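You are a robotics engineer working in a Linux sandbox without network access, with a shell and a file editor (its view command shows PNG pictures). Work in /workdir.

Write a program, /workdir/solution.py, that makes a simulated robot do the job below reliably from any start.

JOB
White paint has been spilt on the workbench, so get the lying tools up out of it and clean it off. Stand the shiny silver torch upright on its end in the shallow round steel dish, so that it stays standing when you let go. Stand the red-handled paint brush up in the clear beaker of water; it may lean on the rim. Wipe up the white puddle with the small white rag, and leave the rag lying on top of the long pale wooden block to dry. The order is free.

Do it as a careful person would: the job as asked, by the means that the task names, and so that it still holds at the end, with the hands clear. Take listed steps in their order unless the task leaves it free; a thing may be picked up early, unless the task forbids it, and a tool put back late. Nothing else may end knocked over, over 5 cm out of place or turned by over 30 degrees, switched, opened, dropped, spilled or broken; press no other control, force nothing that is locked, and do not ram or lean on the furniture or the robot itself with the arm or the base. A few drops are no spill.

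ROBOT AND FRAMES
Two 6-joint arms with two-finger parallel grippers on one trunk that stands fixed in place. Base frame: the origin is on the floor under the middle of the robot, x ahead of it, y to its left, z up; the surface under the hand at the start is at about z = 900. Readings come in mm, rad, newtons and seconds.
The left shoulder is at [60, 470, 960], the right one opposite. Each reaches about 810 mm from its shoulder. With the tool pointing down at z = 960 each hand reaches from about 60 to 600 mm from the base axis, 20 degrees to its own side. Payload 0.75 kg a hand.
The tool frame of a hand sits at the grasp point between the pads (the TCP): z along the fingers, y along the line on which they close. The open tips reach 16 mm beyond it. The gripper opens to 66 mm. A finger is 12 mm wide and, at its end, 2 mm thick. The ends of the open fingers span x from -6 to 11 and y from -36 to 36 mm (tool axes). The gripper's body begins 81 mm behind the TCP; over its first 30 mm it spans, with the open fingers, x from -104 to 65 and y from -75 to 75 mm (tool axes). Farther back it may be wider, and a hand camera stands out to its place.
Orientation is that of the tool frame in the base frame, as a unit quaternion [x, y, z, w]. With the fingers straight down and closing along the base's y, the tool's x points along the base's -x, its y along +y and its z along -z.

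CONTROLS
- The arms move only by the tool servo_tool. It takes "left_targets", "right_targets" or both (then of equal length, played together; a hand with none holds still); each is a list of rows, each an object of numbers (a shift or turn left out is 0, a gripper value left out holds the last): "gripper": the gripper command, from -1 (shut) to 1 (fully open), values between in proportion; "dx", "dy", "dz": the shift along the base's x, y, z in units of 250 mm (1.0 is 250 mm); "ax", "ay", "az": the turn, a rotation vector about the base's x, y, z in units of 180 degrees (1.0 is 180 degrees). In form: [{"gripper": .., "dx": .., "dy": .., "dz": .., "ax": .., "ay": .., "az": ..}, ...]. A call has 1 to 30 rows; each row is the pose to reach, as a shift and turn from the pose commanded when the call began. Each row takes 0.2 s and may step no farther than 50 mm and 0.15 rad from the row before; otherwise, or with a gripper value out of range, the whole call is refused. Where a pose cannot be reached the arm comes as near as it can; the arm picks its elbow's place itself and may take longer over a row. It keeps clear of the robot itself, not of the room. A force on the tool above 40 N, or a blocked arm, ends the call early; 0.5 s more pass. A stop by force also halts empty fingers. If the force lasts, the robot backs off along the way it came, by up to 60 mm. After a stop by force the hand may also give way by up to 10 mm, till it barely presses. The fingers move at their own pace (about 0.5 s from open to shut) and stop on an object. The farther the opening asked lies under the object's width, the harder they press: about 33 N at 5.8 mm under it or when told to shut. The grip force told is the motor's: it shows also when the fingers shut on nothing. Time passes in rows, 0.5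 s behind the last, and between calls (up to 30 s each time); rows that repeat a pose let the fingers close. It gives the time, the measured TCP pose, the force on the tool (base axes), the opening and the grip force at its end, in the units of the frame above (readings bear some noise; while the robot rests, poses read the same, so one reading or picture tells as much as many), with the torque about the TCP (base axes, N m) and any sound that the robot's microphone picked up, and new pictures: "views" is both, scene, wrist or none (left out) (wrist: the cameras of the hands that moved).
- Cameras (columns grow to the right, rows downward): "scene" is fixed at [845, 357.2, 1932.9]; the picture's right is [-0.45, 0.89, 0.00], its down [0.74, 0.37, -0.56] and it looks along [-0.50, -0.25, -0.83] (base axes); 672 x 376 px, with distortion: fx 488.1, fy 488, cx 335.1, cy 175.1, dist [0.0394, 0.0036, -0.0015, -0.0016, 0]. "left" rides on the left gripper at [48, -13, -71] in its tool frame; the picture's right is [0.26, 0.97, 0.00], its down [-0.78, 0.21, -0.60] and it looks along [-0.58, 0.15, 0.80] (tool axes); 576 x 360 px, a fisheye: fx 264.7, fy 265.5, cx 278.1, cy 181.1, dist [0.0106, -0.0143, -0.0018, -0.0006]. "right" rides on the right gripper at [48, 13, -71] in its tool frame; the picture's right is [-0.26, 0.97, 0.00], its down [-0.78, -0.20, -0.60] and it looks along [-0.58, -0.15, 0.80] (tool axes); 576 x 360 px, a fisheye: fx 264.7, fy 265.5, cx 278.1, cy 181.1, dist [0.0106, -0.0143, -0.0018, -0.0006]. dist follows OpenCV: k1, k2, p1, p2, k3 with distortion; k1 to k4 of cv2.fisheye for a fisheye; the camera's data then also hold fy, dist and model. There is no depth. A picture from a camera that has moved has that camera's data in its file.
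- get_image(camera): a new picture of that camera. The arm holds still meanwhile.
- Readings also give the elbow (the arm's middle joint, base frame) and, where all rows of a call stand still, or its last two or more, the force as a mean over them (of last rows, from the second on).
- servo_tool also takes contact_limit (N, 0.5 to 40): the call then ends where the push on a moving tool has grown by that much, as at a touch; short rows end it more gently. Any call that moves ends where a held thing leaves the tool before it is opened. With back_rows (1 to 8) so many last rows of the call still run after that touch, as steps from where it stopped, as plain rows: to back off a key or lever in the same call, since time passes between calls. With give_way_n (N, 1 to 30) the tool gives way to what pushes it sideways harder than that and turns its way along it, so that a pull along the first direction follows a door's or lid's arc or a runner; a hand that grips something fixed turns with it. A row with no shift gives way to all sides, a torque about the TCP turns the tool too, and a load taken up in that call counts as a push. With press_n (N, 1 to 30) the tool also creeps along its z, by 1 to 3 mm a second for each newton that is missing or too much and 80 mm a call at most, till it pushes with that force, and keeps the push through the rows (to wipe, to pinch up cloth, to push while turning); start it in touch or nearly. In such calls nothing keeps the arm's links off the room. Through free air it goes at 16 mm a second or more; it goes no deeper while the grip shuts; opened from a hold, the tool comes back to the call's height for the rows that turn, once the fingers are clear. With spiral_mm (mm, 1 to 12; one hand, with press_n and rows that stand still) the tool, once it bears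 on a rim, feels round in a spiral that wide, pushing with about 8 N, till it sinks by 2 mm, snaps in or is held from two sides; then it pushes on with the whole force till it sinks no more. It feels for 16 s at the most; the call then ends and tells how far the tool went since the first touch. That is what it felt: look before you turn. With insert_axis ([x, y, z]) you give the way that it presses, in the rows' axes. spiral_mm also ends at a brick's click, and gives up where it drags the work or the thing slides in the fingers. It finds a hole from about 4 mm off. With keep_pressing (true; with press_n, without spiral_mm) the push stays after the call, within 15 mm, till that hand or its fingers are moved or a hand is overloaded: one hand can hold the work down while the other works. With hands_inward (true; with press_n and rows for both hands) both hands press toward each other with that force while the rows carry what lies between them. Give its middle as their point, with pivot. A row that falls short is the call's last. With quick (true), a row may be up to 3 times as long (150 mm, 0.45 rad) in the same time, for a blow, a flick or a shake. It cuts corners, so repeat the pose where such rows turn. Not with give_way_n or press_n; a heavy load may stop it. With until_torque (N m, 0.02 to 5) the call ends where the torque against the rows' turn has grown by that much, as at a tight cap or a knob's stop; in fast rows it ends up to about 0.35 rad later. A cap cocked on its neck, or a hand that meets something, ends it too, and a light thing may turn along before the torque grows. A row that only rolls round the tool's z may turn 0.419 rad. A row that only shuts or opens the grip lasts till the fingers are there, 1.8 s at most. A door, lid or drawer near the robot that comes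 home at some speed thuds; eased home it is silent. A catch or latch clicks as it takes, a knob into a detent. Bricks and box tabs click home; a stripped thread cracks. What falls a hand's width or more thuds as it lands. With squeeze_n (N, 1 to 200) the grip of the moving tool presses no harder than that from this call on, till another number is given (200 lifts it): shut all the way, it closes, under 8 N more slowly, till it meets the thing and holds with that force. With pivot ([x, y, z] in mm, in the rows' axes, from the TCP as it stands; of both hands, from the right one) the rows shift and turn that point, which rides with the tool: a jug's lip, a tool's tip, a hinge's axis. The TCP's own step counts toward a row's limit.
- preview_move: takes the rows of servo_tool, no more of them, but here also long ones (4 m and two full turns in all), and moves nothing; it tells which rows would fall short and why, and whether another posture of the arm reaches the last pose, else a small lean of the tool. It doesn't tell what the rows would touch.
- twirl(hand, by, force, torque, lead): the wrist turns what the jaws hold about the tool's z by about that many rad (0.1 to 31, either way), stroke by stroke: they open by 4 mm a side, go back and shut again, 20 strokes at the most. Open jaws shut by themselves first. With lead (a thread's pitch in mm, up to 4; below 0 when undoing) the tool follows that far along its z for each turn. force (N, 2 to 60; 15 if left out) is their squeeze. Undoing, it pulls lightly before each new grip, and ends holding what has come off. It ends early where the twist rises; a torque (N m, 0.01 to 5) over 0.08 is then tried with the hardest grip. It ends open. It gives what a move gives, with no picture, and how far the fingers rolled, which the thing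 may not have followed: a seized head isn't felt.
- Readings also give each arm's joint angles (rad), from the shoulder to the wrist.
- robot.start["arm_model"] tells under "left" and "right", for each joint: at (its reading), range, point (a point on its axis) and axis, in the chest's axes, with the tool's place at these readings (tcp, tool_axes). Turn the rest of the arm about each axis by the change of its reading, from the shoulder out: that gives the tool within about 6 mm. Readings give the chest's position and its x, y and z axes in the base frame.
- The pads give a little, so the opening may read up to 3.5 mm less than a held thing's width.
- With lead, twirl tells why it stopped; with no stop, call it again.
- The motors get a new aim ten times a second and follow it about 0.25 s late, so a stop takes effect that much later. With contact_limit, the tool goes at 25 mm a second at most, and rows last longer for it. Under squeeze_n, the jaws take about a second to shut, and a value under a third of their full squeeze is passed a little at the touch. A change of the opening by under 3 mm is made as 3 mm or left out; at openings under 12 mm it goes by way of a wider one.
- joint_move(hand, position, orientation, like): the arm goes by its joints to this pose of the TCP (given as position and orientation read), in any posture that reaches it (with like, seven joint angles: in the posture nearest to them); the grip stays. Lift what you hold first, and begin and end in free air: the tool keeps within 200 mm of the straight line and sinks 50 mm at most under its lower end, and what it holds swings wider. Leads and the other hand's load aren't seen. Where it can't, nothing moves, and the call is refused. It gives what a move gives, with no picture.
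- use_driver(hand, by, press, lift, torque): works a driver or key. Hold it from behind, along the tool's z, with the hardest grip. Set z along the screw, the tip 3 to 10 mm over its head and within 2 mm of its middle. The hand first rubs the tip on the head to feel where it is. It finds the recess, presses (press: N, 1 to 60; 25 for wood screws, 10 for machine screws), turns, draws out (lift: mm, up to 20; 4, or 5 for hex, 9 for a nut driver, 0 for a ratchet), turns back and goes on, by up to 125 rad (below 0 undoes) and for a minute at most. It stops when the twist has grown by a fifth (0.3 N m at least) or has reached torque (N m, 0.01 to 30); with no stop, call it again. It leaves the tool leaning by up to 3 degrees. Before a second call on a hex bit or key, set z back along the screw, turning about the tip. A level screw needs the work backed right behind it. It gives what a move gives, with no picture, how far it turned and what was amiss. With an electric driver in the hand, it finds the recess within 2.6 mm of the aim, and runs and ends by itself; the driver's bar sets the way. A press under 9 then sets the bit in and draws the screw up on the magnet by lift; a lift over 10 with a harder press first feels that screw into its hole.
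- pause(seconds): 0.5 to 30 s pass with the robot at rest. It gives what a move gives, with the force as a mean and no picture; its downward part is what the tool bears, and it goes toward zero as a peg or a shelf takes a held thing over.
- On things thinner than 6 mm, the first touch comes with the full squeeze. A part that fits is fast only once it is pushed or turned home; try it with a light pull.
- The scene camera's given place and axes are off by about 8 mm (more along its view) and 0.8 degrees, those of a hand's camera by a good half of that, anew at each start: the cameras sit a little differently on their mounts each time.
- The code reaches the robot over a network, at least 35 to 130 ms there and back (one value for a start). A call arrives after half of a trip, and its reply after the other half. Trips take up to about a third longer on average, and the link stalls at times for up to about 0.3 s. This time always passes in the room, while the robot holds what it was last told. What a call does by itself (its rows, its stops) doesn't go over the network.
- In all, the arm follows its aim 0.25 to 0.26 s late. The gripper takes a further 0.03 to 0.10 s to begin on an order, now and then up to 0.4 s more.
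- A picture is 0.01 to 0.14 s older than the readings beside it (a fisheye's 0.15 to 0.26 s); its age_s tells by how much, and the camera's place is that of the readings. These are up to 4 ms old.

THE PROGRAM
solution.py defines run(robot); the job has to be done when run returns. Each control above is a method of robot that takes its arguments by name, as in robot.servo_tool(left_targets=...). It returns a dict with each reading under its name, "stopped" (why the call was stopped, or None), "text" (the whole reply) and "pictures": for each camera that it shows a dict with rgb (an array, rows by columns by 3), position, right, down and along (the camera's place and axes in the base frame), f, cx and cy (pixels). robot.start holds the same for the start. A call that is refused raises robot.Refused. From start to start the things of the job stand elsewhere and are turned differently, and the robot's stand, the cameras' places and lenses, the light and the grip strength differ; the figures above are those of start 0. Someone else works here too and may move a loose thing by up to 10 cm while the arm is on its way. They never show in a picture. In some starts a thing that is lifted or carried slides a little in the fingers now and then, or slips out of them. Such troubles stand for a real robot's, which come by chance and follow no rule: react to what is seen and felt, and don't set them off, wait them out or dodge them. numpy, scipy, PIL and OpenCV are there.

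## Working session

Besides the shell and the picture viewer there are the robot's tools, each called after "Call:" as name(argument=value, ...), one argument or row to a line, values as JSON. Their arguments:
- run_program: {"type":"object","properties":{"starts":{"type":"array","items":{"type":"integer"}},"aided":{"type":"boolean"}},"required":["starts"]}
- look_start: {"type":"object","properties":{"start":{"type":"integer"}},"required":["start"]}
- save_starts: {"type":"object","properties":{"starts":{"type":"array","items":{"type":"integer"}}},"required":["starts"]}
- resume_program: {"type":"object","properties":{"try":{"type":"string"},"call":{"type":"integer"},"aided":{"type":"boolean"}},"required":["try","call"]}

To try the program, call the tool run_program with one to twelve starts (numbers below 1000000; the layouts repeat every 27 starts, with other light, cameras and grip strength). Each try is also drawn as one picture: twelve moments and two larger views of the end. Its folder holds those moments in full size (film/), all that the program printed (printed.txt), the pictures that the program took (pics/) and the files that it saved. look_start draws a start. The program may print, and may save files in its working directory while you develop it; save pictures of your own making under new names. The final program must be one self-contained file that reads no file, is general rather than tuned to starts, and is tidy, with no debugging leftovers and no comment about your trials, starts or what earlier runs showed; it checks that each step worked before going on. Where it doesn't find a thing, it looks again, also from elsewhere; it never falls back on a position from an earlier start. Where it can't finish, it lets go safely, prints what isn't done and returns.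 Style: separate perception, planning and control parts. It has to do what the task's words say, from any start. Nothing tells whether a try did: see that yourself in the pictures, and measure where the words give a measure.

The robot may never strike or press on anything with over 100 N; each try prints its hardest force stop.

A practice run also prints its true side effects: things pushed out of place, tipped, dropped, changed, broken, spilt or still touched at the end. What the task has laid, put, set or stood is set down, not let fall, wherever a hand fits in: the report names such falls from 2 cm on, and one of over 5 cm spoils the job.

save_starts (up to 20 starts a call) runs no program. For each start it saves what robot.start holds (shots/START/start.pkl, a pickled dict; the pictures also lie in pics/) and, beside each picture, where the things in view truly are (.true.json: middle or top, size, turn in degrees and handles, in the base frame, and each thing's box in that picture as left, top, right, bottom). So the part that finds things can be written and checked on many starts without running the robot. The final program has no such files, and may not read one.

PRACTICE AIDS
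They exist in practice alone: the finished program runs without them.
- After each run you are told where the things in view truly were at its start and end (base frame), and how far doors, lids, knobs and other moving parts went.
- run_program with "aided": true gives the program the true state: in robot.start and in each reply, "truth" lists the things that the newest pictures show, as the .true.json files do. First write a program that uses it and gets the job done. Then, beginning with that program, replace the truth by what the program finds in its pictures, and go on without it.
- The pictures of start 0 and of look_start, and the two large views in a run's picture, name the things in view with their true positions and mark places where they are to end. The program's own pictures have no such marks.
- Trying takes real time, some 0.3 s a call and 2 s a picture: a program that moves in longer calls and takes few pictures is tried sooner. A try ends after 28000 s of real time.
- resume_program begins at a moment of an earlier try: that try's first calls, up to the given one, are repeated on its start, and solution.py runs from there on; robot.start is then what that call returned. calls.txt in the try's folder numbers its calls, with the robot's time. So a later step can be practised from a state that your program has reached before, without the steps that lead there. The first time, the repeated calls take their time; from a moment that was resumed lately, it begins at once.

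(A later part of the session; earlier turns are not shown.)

Call:
run_program(
  starts=[101,102,103,104,105,106],
)

```text
start 101: the program ran to its end; ended at 831 s after 368 calls; force stops 0; side effects: none; picture: runs/057_start101/film.png
truly, at the start (base frame, mm): torch middle [373.0, 124.0, 922.0], turned 65.0 degrees; steel parts dish middle [584.0, 85.0, 921.0], turned 164.0 degrees; paint brush middle [471.0, -291.0, 908.0], turned -159.0 degrees; water beaker middle [510.0, -140.0, 960.0], turned -150.0 degrees; white rag middle [545.0, 241.0, 903.0], its own corners [[492.0, 257.0, 903.0], [564.0, 193.0, 903.0], [597.0, 223.0, 903.0], [525.0, 287.0, 903.0]], 100% lying open; maple offcut middle [461.0, 395.0, 910.0], turned 174.0 degrees; guitar neck middle [154.0, -771.0, 992.0], turned -21.0 degrees; inner neck holder bar middle [209.0, -807.0, 1020.0], turned to -0.0 degrees (shut 0.0, open 110.0); sanding block middle [578.0, -539.0, 910.0], turned -42.0 degrees; sixth tuning peg middle [-14.0, -662.0, 975.0], turned to 0.0 degrees (shut 0.0, open 360.0); high E guitar string middle [274.0, -824.0, 944.0]; B guitar string middle [250.0, -821.0, 941.0]; outer neck holder bar middle [45.0, -746.0, 980.0], turned to 0.6 degrees (shut 0.0, open 110.0); G guitar string middle [232.0, -815.0, 933.0]; D guitar string middle [227.0, -820.0, 930.0]; A guitar string middle [232.0, -833.0, 932.0]
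truly, at the end (base frame, mm): torch middle [584.0, 89.0, 996.0], turned -57.0 degrees; steel parts dish middle [584.0, 85.0, 921.0], turned 164.0 degrees; paint brush middle [537.0, -140.0, 1002.0], turned 180.0 degrees; water beaker middle [510.0, -140.0, 960.0], turned -149.0 degrees; white rag middle [450.0, 395.0, 927.0], its own corners [[419.0, 373.0, 923.0], [477.0, 368.0, 923.0], [497.0, 396.0, 923.0], [430.0, 414.0, 922.0]], 75% lying open; maple offcut middle [461.0, 395.0, 910.0], turned 174.0 degrees; guitar neck middle [154.0, -771.0, 992.0], turned -21.0 degrees; inner neck holder bar middle [209.0, -807.0, 1020.0], turned to -0.0 degrees (shut 0.0, open 110.0); old bridge plate middle [550.0, 500.0, 906.0], turned -90.0 degrees; sixth tuning peg middle [-14.0, -662.0, 975.0], turned to 0.0 degrees (shut 0.0, open 360.0); sanding block middle [578.0, -539.0, 910.0], turned -42.0 degrees; outer neck holder bar middle [45.0, -746.0, 980.0], turned to 0.6 degrees (shut 0.0, open 110.0); high E guitar string middle [274.0, -824.0, 944.0]; B guitar string middle [250.0, -821.0, 941.0]; G guitar string middle [232.0, -815.0, 933.0]; fifth tuning peg middle [-49.0, -651.0, 966.0], turned to 0.0 degrees (shut 0.0, open 360.0)
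truly, parts that move: inner neck holder bar turns from 0 (shut) to 110 (open) degrees: -0 at the start, -0 to -0 on the way, -0 at the end; sixth tuning peg turns from 0 (shut) to 360 (open) degrees: 0 at the start, 0 to 0 on the way, 0 at the end; outer neck holder bar turns from 0 (shut) to 110 (open) degrees: 0.6 at the start, 0.6 to 0.6 on the way, 0.6 at the end; fifth tuning peg turns from 0 (shut) to 360 (open) degrees: 0 at the start, 0 to 0 on the way, 0 at the end; cleaner start key slides from 0 (shut) to 2 (open) mm: -0 at the start, -0 to -0 on the way, -0 at the end; cleaner lid turns from 0 (shut) to 105 (open) degrees: -0 at the start, -0 to -0 on the way, -0 at the end; buffing wheel turns from 0 (shut) to 360 (open) degrees: 0 at the start, 0 to 0 on the way, 0 at the end; kitchen scale tare button slides from 0 (shut) to 2 (open) mm: -0 at the start, -0 to -0 on the way, -0 at the end
The rag took no more paint: 15% of the puddle's area is left.

start 102: the program ran to its end; ended at 712 s after 329 calls; force stops 0; side effects: none; picture: runs/057_start102/film.png
truly, at the start (base frame, mm): torch middle [358.0, 144.0, 922.0], turned -80.0 degrees; steel parts dish middle [531.0, 43.0, 921.0], turned -85.0 degrees; paint brush middle [341.0, -449.0, 908.0], turned 165.0 degrees; water beaker middle [429.0, -139.0, 960.0], turned 92.0 degrees; white rag middle [495.0, 191.0, 903.0], its own corners [[442.0, 207.0, 903.0], [514.0, 143.0, 903.0], [547.0, 173.0, 903.0], [475.0, 237.0, 903.0]], 100% lying open; maple offcut middle [315.0, 432.0, 910.0], turned 56.0 degrees; old bridge plate middle [500.0, 450.0, 906.0], turned -90.0 degrees; sanding block middle [528.0, -589.0, 910.0], turned -42.0 degrees; dull control plate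 middle [590.0, 430.0, 901.0], turned -95.0 degrees; black meter plug middle [597.0, -720.0, 967.0], turned -86.0 degrees; guitar neck middle [104.0, -821.0, 992.0], turned -21.0 degrees; inner neck holder bar middle [159.0, -857.0, 1020.0], turned to -0.0 degrees (shut 0.0, open 110.0); spare knob middle [654.0, -574.0, 912.0], turned -50.0 degrees; red meter plug middle [606.0, -738.0, 967.0], turned -86.0 degrees
truly, at the end (base frame, mm): torch middle [531.0, 40.0, 996.0], turned 82.0 degrees; steel parts dish middle [531.0, 43.0, 921.0], turned -85.0 degrees; paint brush middle [453.0, -128.0, 1002.0], turned -155.0 degrees; water beaker middle [429.0, -139.0, 960.0], turned 92.0 degrees; white rag middle [311.0, 426.0, 925.0], its own corners [[306.0, 378.0, 923.0], [351.0, 443.0, 923.0], [322.0, 473.0, 923.0], [272.0, 405.0, 923.0]], 81% lying open; maple offcut middle [315.0, 432.0, 910.0], turned 56.0 degrees; old bridge plate middle [500.0, 450.0, 906.0], turned -90.0 degrees; sanding block middle [528.0, -589.0, 910.0], turned -42.0 degrees; dull control plate middle [590.0, 430.0, 901.0], turned -95.0 degrees; guitar neck middle [104.0, -821.0, 992.0], turned -21.0 degrees; inner neck holder bar middle [159.0, -857.0, 1020.0], turned to -0.0 degrees (shut 0.0, open 110.0)
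truly, parts that move: inner neck holder bar turns from 0 (shut) to 110 (open) degrees: -0 at the start, -0 to -0 on the way, -0 at the end; cleaner start key slides from 0 (shut) to 2 (open) mm: -0 at the start, -0 to -0 on the way, -0 at the end; cleaner lid turns from 0 (shut) to 105 (open) degrees: -0 at the start, -0 to -0 on the way, -0 at the end; buffing wheel turns from 0 (shut) to 360 (open) degrees: 0 at the start, 0 to 0 on the way, 0 at the end; kitchen scale tare button slides from 0 (shut) to 2 (open) mm: -0 at the start, -0 to -0 on the way, -0 at the end; buffer power key slides from 0 (shut) to 2 (open) mm: -0 at the start, -0 to -0 on the way, -0 at the end; multimeter dial turns from 0 (shut) to 180 (open) degrees: 0 at the start, 0 to 0 on the way, 0 at the end
The rag took no more paint: 13% of the puddle's area is left.

start 103: the program ran to its end; ended at 848 s after 357 calls; force stops 0; side effects: none; picture: runs/057_start103/film.png
truly, at the start (base frame, mm): torch middle [390.0, 165.0, 922.0], turned -79.0 degrees; steel parts dish middle [574.0, 86.0, 921.0], turned 2.0 degrees; paint brush middle [565.0, -319.0, 908.0], turned 15.0 degrees; water beaker middle [546.0, -74.0, 960.0], turned -172.0 degrees; white rag middle [595.0, 241.0, 903.0], its own corners [[542.0, 257.0, 903.0], [614.0, 193.0, 903.0], [647.0, 223.0, 903.0], [575.0, 287.0, 903.0]], 100% lying open; maple offcut middle [415.0, 471.0, 910.0], turned -143.0 degrees; guitar neck middle [204.0, -771.0, 992.0], turned -21.0 degrees; inner neck holder bar middle [259.0, -807.0, 1020.0], turned to -0.0 degrees (shut 0.0, open 110.0); outer neck holder bar middle [95.0, -746.0, 980.0], turned to 0.6 degrees (shut 0.0, open 110.0); G guitar string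 middle [282.0, -815.0, 933.0]; B guitar string middle [300.0, -821.0, 941.0]; high E guitar string middle [324.0, -824.0, 944.0]; sanding block middle [628.0, -539.0, 910.0], turned -42.0 degrees; D guitar string middle [277.0, -820.0, 930.0]; A guitar string middle [282.0, -833.0, 932.0]; low E guitar string middle [292.0, -842.0, 934.0]
truly, at the end (base frame, mm): torch middle [567.0, 82.0, 996.0], turned 4.0 degrees; steel parts dish middle [574.0, 86.0, 921.0], turned 2.0 degrees; paint brush middle [561.0, -52.0, 1002.0], turned -125.0 degrees; water beaker middle [546.0, -74.0, 960.0], turned -172.0 degrees; white rag middle [409.0, 468.0, 926.0], its own corners [[403.0, 430.0, 923.0], [445.0, 465.0, 923.0], [440.0, 499.0, 923.0], [375.0, 461.0, 923.0]], 64% lying open; maple offcut middle [415.0, 471.0, 910.0], turned -143.0 degrees; guitar neck middle [204.0, -771.0, 992.0], turned -21.0 degrees; sixth tuning peg middle [36.0, -662.0, 975.0], turned to 0.0 degrees (shut 0.0, open 360.0); inner neck holder bar middle [259.0, -807.0, 1020.0], turned to -0.0 degrees (shut 0.0, open 110.0); outer neck holder bar middle [95.0, -746.0, 980.0], turned to 0.6 degrees (shut 0.0, open 110.0); G guitar string middle [282.0, -815.0, 933.0]; B guitar string middle [300.0, -821.0, 941.0]; high E guitar string middle [324.0, -824.0, 944.0]; D guitar string middle [277.0, -820.0, 930.0]; old bridge plate middle [600.0, 500.0, 906.0], turned -90.0 degrees
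truly, parts that move: inner neck holder bar turns from 0 (shut) to 110 (open) degrees: -0 at the start, -0 to -0 on the way, -0 at the end; outer neck holder bar turns from 0 (shut) to 110 (open) degrees: 0.6 at the start, 0.6 to 0.6 on the way, 0.6 at the end; cleaner start key slides from 0 (shut) to 2 (open) mm: -0 at the start, -0 to -0 on the way, -0 at the end; cleaner lid turns from 0 (shut) to 105 (open) degrees: -0 at the start, -0 to -0 on the way, -0 at the end; buffing wheel turns from 0 (shut) to 360 (open) degrees: 0 at the start, 0 to 0 on the way, 0 at the end; kitchen scale tare button slides from 0 (shut) to 2 (open) mm: -0 at the start, -0 to -0 on the way, -0 at the end; buffer power key slides from 0 (shut) to 2 (open) mm: -0 at the start, -0 to -0 on the way, -0 at the end; screwdriver case lid turns from 0 (shut) to 115 (open) degrees: -0 at the start, -0 to -0 on the way, -0 at the end
The rag took no more paint: 6% of the puddle's area is left.

start 104: the program ran to its end; ended at 729 s after 316 calls; force stops 0; side effects: none; picture: runs/057_start104/film.png
truly, at the start (base frame, mm): torch middle [319.0, 249.0, 922.0], turned 155.0 degrees; steel parts dish middle [577.0, 94.0, 921.0], turned 19.0 degrees; paint brush middle [335.0, -325.0, 908.0], turned -2.0 degrees; water beaker middle [460.0, -70.0, 960.0], turned -90.0 degrees; white rag middle [495.0, 241.0, 903.0], its own corners [[442.0, 257.0, 903.0], [514.0, 193.0, 903.0], [547.0, 223.0, 903.0], [475.0, 287.0, 903.0]], 100% lying open; maple offcut middle [362.0, 436.0, 910.0], turned -26.0 degrees; sanding block middle [528.0, -539.0, 910.0], turned -42.0 degrees; inner neck holder bar middle [159.0, -807.0, 1020.0], turned to -0.0 degrees (shut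 0.0, open 110.0); guitar neck middle [104.0, -771.0, 992.0], turned -21.0 degrees; black meter plug middle [597.0, -670.0, 967.0], turned -86.0 degrees; red meter plug middle [606.0, -688.0, 967.0], turned -86.0 degrees; high E guitar string middle [224.0, -824.0, 944.0]; B guitar string middle [200.0, -821.0, 941.0]; G guitar string middle [182.0, -815.0, 933.0]; small screwdriver middle [634.0, -624.0, 906.0], turned 4.0 degrees; spare knob middle [654.0, -524.0, 912.0], turned -50.0 degrees
truly, at the end (base frame, mm): torch middle [571.0, 94.0, 996.0], turned -4.0 degrees; steel parts dish middle [577.0, 94.0, 921.0], turned 19.0 degrees; paint brush middle [473.0, -47.0, 1002.0], turned -121.0 degrees; water beaker middle [460.0, -70.0, 960.0], turned -90.0 degrees; white rag middle [353.0, 437.0, 925.0], its own corners [[306.0, 437.0, 923.0], [368.0, 404.0, 923.0], [399.0, 426.0, 923.0], [330.0, 472.0, 923.0]], 70% lying open; maple offcut middle [362.0, 436.0, 910.0], turned -26.0 degrees; old bridge plate middle [500.0, 500.0, 906.0], turned -90.0 degrees; sanding block middle [528.0, -539.0, 910.0], turned -42.0 degrees; inner neck holder bar middle [159.0, -807.0, 1020.0], turned to -0.0 degrees (shut 0.0, open 110.0); guitar neck middle [104.0, -771.0, 992.0], turned -21.0 degrees; dull control plate middle [590.0, 480.0, 901.0], turned -95.0 degrees; black meter plug middle [597.0, -670.0, 967.0], turned -86.0 degrees; high E guitar string middle [224.0, -824.0, 944.0]
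truly, parts that move: inner neck holder bar turns from 0 (shut) to 110 (open) degrees: -0 at the start, -0 to -0 on the way, -0 at the end; buffing wheel turns from 0 (shut) to 360 (open) degrees: 0 at the start, 0 to 0 on the way, 0 at the end; buffer power key slides from 0 (shut) to 2 (open) mm: -0 at the start, -0 to -0 on the way, -0 at the end; cleaner start key slides from 0 (shut) to 2 (open) mm: -0 at the start, -0 to -0 on the way, -0 at the end; cleaner lid turns from 0 (shut) to 105 (open) degrees: -0 at the start, -0 to -0 on the way, -0 at the end; kitchen scale tare button slides from 0 (shut) to 2 (open) mm: -0 at the start, -0 to -0 on the way, -0 at the end; multimeter dial turns from 0 (shut) to 180 (open) degrees: 0 at the start, 0 to 0 on the way, 0 at the end
The rag took no more paint: 16% of the puddle's area is left.

start 105: the program ran to its end; ended at 842 s after 340 calls; force stops 0; side effects: none; picture: runs/057_start105/film.png
truly, at the start (base frame, mm): torch middle [338.0, 192.0, 922.0], turned 160.0 degrees; steel parts dish middle [568.0, 112.0, 921.0], turned 91.0 degrees; paint brush middle [445.0, -305.0, 908.0], turned 72.0 degrees; water beaker middle [438.0, -54.0, 960.0], turned 74.0 degrees; white rag middle [495.0, 241.0, 903.0], its own corners [[442.0, 257.0, 903.0], [514.0, 193.0, 903.0], [547.0, 223.0, 903.0], [475.0, 287.0, 903.0]], 100% lying open; maple offcut middle [397.0, 492.0, 910.0], turned -119.0 degrees; sanding block middle [528.0, -539.0, 910.0], turned -42.0 degrees; guitar neck middle [104.0, -771.0, 992.0], turned -21.0 degrees; black meter plug middle [597.0, -670.0, 967.0], turned -86.0 degrees; red meter plug middle [606.0, -688.0, 967.0], turned -86.0 degrees; high E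 guitar string middle [224.0, -824.0, 944.0]; B guitar string middle [200.0, -821.0, 941.0]; G guitar string middle [182.0, -815.0, 933.0]; small screwdriver middle [634.0, -624.0, 906.0], turned 4.0 degrees; spare knob middle [654.0, -524.0, 912.0], turned -50.0 degrees; D guitar string middle [177.0, -820.0, 930.0]
truly, at the end (base frame, mm): torch middle [565.0, 119.0, 996.0], turned -1.0 degrees; steel parts dish middle [568.0, 112.0, 921.0], turned 91.0 degrees; paint brush middle [462.0, -43.0, 1002.0], turned -156.0 degrees; water beaker middle [438.0, -54.0, 960.0], turned 74.0 degrees; white rag middle [393.0, 481.0, 926.0], its own corners [[406.0, 448.0, 923.0], [427.0, 495.0, 923.0], [400.0, 520.0, 923.0], [365.0, 461.0, 923.0]], 62% lying open; maple offcut middle [397.0, 492.0, 910.0], turned -119.0 degrees; old bridge plate middle [500.0, 500.0, 906.0], turned -90.0 degrees; sanding block middle [528.0, -539.0, 910.0], turned -42.0 degrees; inner neck holder bar middle [159.0, -807.0, 1020.0], turned to -0.0 degrees (shut 0.0, open 110.0); guitar neck middle [104.0, -771.0, 992.0], turned -21.0 degrees; dull control plate middle [590.0, 480.0, 901.0], turned -95.0 degrees; high E guitar string middle [224.0, -824.0, 944.0]; B guitar string middle [200.0, -821.0, 941.0]; black meter plug middle [597.0, -670.0, 967.0], turned -86.0 degrees
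truly, parts that move: inner neck holder bar turns from 0 (shut) to 110 (open) degrees: -0 at the start, -0 to -0 on the way, -0 at the end; buffing wheel turns from 0 (shut) to 360 (open) degrees: 0 at the start, 0 to 0 on the way, 0 at the end; buffer power key slides from 0 (shut) to 2 (open) mm: -0 at the start, -0 to -0 on the way, -0 at the end; cleaner lid turns from 0 (shut) to 105 (open) degrees: -0 at the start, -0 to -0 on the way, -0 at the end; kitchen scale tare button slides from 0 (shut) to 2 (open) mm: -0 at the start, -0 to -0 on the way, -0 at the end; cleaner start key slides from 0 (shut) to 2 (open) mm: -0 at the start, -0 to -0 on the way, -0 at the end; outer neck holder bar turns from 0 (shut) to 110 (open) degrees: 0.6 at the start, 0.6 to 0.6 on the way, 0.6 at the end; red tool case lid turns from 0 (shut) to 115 (open) degrees: -0 at the start, -0 to -0 on the way, -0 at the end
The rag took no more paint: 15% of the puddle's area is left.

start 106: the program ran to its end; ended at 805 s after 348 calls; force stops 0; side effects: none; picture: runs/057_start106/film.png
truly, at the start (base frame, mm): torch middle [386.0, 137.0, 922.0], turned -104.0 degrees; steel parts dish middle [540.0, 80.0, 921.0], turned -90.0 degrees; paint brush middle [409.0, -293.0, 908.0], turned 108.0 degrees; water beaker middle [518.0, -88.0, 960.0], turned 171.0 degrees; white rag middle [545.0, 241.0, 903.0], its own corners [[492.0, 257.0, 903.0], [564.0, 193.0, 903.0], [597.0, 223.0, 903.0], [525.0, 287.0, 903.0]], 100% lying open; maple offcut middle [323.0, 502.0, 910.0], turned 90.0 degrees; guitar neck middle [154.0, -771.0, 992.0], turned -21.0 degrees; inner neck holder bar middle [209.0, -807.0, 1020.0], turned to -0.0 degrees (shut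 0.0, open 110.0); sanding block middle [578.0, -539.0, 910.0], turned -42.0 degrees; sixth tuning peg middle [-14.0, -662.0, 975.0], turned to 0.0 degrees (shut 0.0, open 360.0); high E guitar string middle [274.0, -824.0, 944.0]; B guitar string middle [250.0, -821.0, 941.0]; outer neck holder bar middle [45.0, -746.0, 980.0], turned to 0.6 degrees (shut 0.0, open 110.0); G guitar string middle [232.0, -815.0, 933.0]; D guitar string middle [227.0, -820.0, 930.0]; A guitar string middle [232.0, -833.0, 932.0]
truly, at the end (base frame, mm): torch middle [536.0, 78.0, 996.0], turned -7.0 degrees; steel parts dish middle [540.0, 80.0, 921.0], turned -90.0 degrees; paint brush middle [543.0, -79.0, 1002.0], turned -160.0 degrees; water beaker middle [518.0, -88.0, 960.0], turned 171.0 degrees; white rag middle [323.0, 508.0, 925.0], its own corners [[300.0, 548.0, 923.0], [301.0, 474.0, 923.0], [335.0, 462.0, 923.0], [342.0, 546.0, 923.0]], 68% lying open; maple offcut middle [323.0, 502.0, 910.0], turned 90.0 degrees; guitar neck middle [154.0, -771.0, 992.0], turned -21.0 degrees; inner neck holder bar middle [209.0, -807.0, 1020.0], turned to -0.0 degrees (shut 0.0, open 110.0); old bridge plate middle [550.0, 500.0, 906.0], turned -90.0 degrees; sixth tuning peg middle [-14.0, -662.0, 975.0], turned to 0.0 degrees (shut 0.0, open 360.0); sanding block middle [578.0, -539.0, 910.0], turned -42.0 degrees; outer neck holder bar middle [45.0, -746.0, 980.0], turned to 0.6 degrees (shut 0.0, open 110.0); high E guitar string middle [274.0, -824.0, 944.0]; B guitar string middle [250.0, -821.0, 941.0]; G guitar string middle [232.0, -815.0, 933.0]; fifth tuning peg middle [-49.0, -651.0, 966.0], turned to 0.0 degrees (shut 0.0, open 360.0)
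truly, parts that move: inner neck holder bar turns from 0 (shut) to 110 (open) degrees: -0 at the start, -0 to -0 on the way, -0 at the end; sixth tuning peg turns from 0 (shut) to 360 (open) degrees: 0 at the start, 0 to 0 on the way, 0 at the end; outer neck holder bar turns from 0 (shut) to 110 (open) degrees: 0.6 at the start, 0.6 to 0.6 on the way, 0.6 at the end; fifth tuning peg turns from 0 (shut) to 360 (open) degrees: 0 at the start, 0 to 0 on the way, 0 at the end; cleaner start key slides from 0 (shut) to 2 (open) mm: -0 at the start, -0 to -0 on the way, -0 at the end; cleaner lid turns from 0 (shut) to 105 (open) degrees: -0 at the start, -0 to -0 on the way, -0 at the end; buffing wheel turns from 0 (shut) to 360 (open) degrees: 0 at the start, 0 to 0 on the way, 0 at the end; kitchen scale tare button slides from 0 (shut) to 2 (open) mm: -0 at the start, -0 to -0 on the way, -0 at the end
Setback: the rag was not found.
The rag took no more paint: 13% of the puddle's area is left.
```

View /workdir/runs/057_start106/film.png

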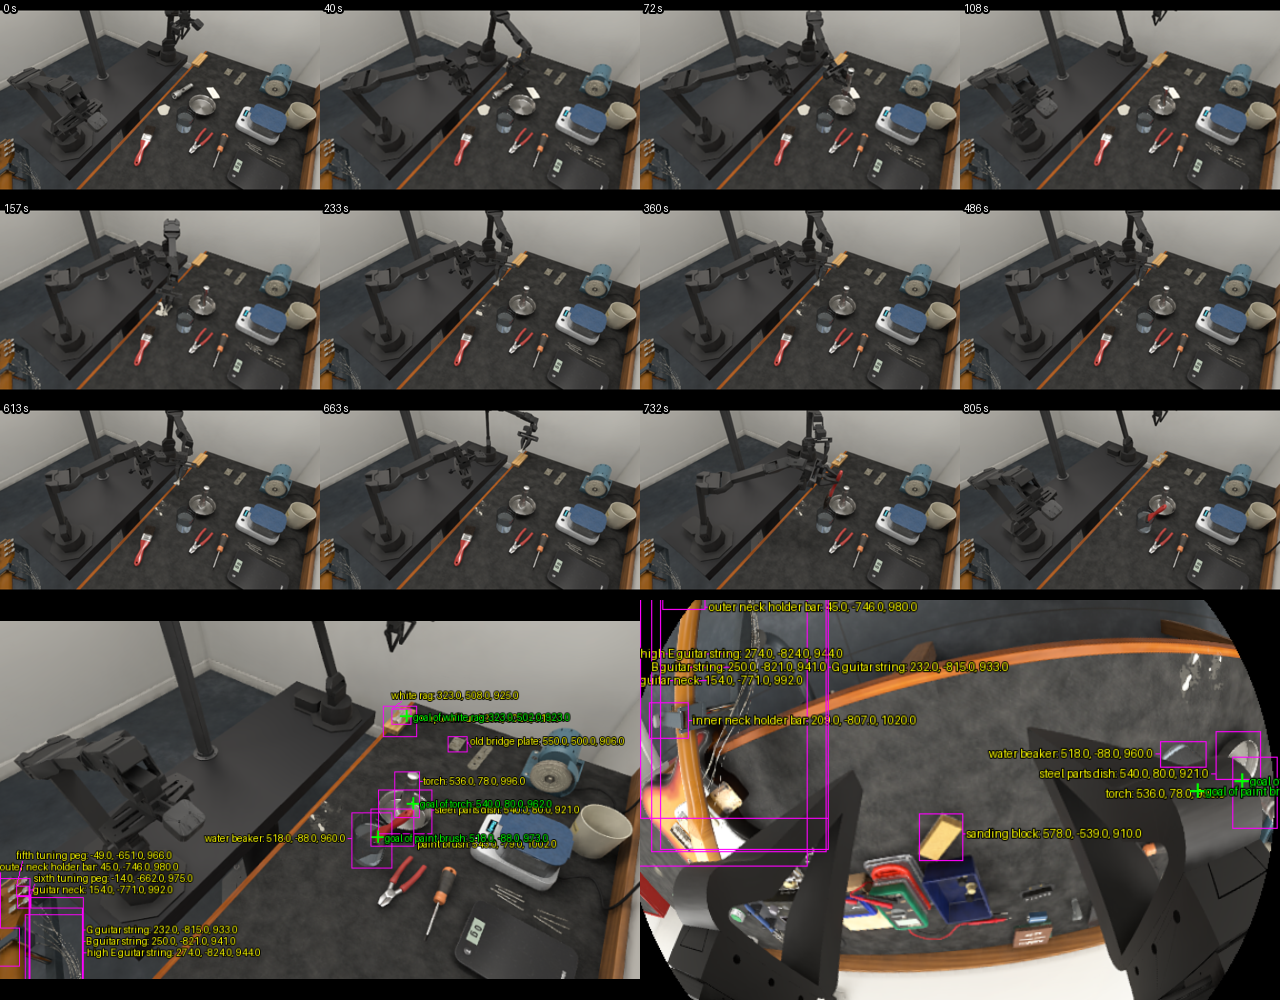

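```bash
cd /workdir; cat runs/057_start106/printed.txt; ls runs/057_start106/pics | grep png | tr '\n' ' '; ls runs/057_start106/film; cat dev/paintend.py
```

```text
Setback: the rag was not found.
The rag took no more paint: 13% of the puddle's area is left.
000_left.png 000_right.png 000_scene.png 007_scene.png 010_left.png 014_left.png 018_right.png 022_right.png 029_left.png 032_left.png 045_left.png 052_left.png 053_right.png 054_scene.png 060_left.png 064_left.png 080_left.png 090_left.png 093_left.png 106_right.png 107_scene.png 126_right.png 127_scene.png 145_right.png 146_scene.png 158_right.png 159_scene.png 169_right.png 170_scene.png 180_right.png 181_scene.png 191_right.png 192_scene.png 202_right.png 203_scene.png 214_right.png 215_scene.png 225_right.png 226_scene.png 237_right.png 238_scene.png 248_right.png 249_scene.png 259_right.png 260_scene.png 270_right.png 271_scene.png 275_left.png 276_right.png 277_scene.png 288_left.png 294_right.png 297_right.png 301_right.png 302_scene.png 305_right.png 310_right.png 319_right.png 326_right.png 327_left.png 328_scene.png 332_right.png 335_right.png 338_right.png 344_right.png 351_scene.png 354_left.png 357_left.png 361_right.png 364_right.png 369_scene.png 372_left.png 375_left.png 379_right.png 382_right.png 00_0s.png
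01_40s.png
02_72s.png
03_108s.png
04_157s.png
05_233s.png
06_360s.png
07_486s.png
08_613s.png
09_663s.png
10_732s.png
11_805s.png
exec(open('/workdir/dev/lib.py').read())
# paintend.py NNN : first, some middle and last paint look of each run, seen by the watching hand
ims=[]; N=8
for run in [r for a in sys.argv[1:] for r in sorted(glob.glob('/workdir/runs/%s*'%a),key=lambda r:int(r.split('start')[1]))]:
    S=shots(run); ks=[k for k,s in enumerate(S) if 'paint ' in s.notes]
    if not ks: continue
    pick=(ks[:6]+[ks[len(ks)*2//3],ks[-1]])
    for k in (pick+[ks[-1]]*N)[:N]:
        s=S[k]; o=S[k-1]; c=np.array(s.ex['things']['puddle'][0]); v=mkview(o); g=Grid.around(c,90,1.0)
        im=bgr(v.sample([v.colour*50*(0.5+0.5*v.free[...,None])],g.at_height(BENCH))[0]); cv2.putText(im,run.split('start')[1]+': '+' '.join(s.notes[s.notes.index('paint'):].split()[1:2])+' t%d'%s.t,(2,12),0,.42,(0,255,255)); ims.append(im)
save(ims,N)
```

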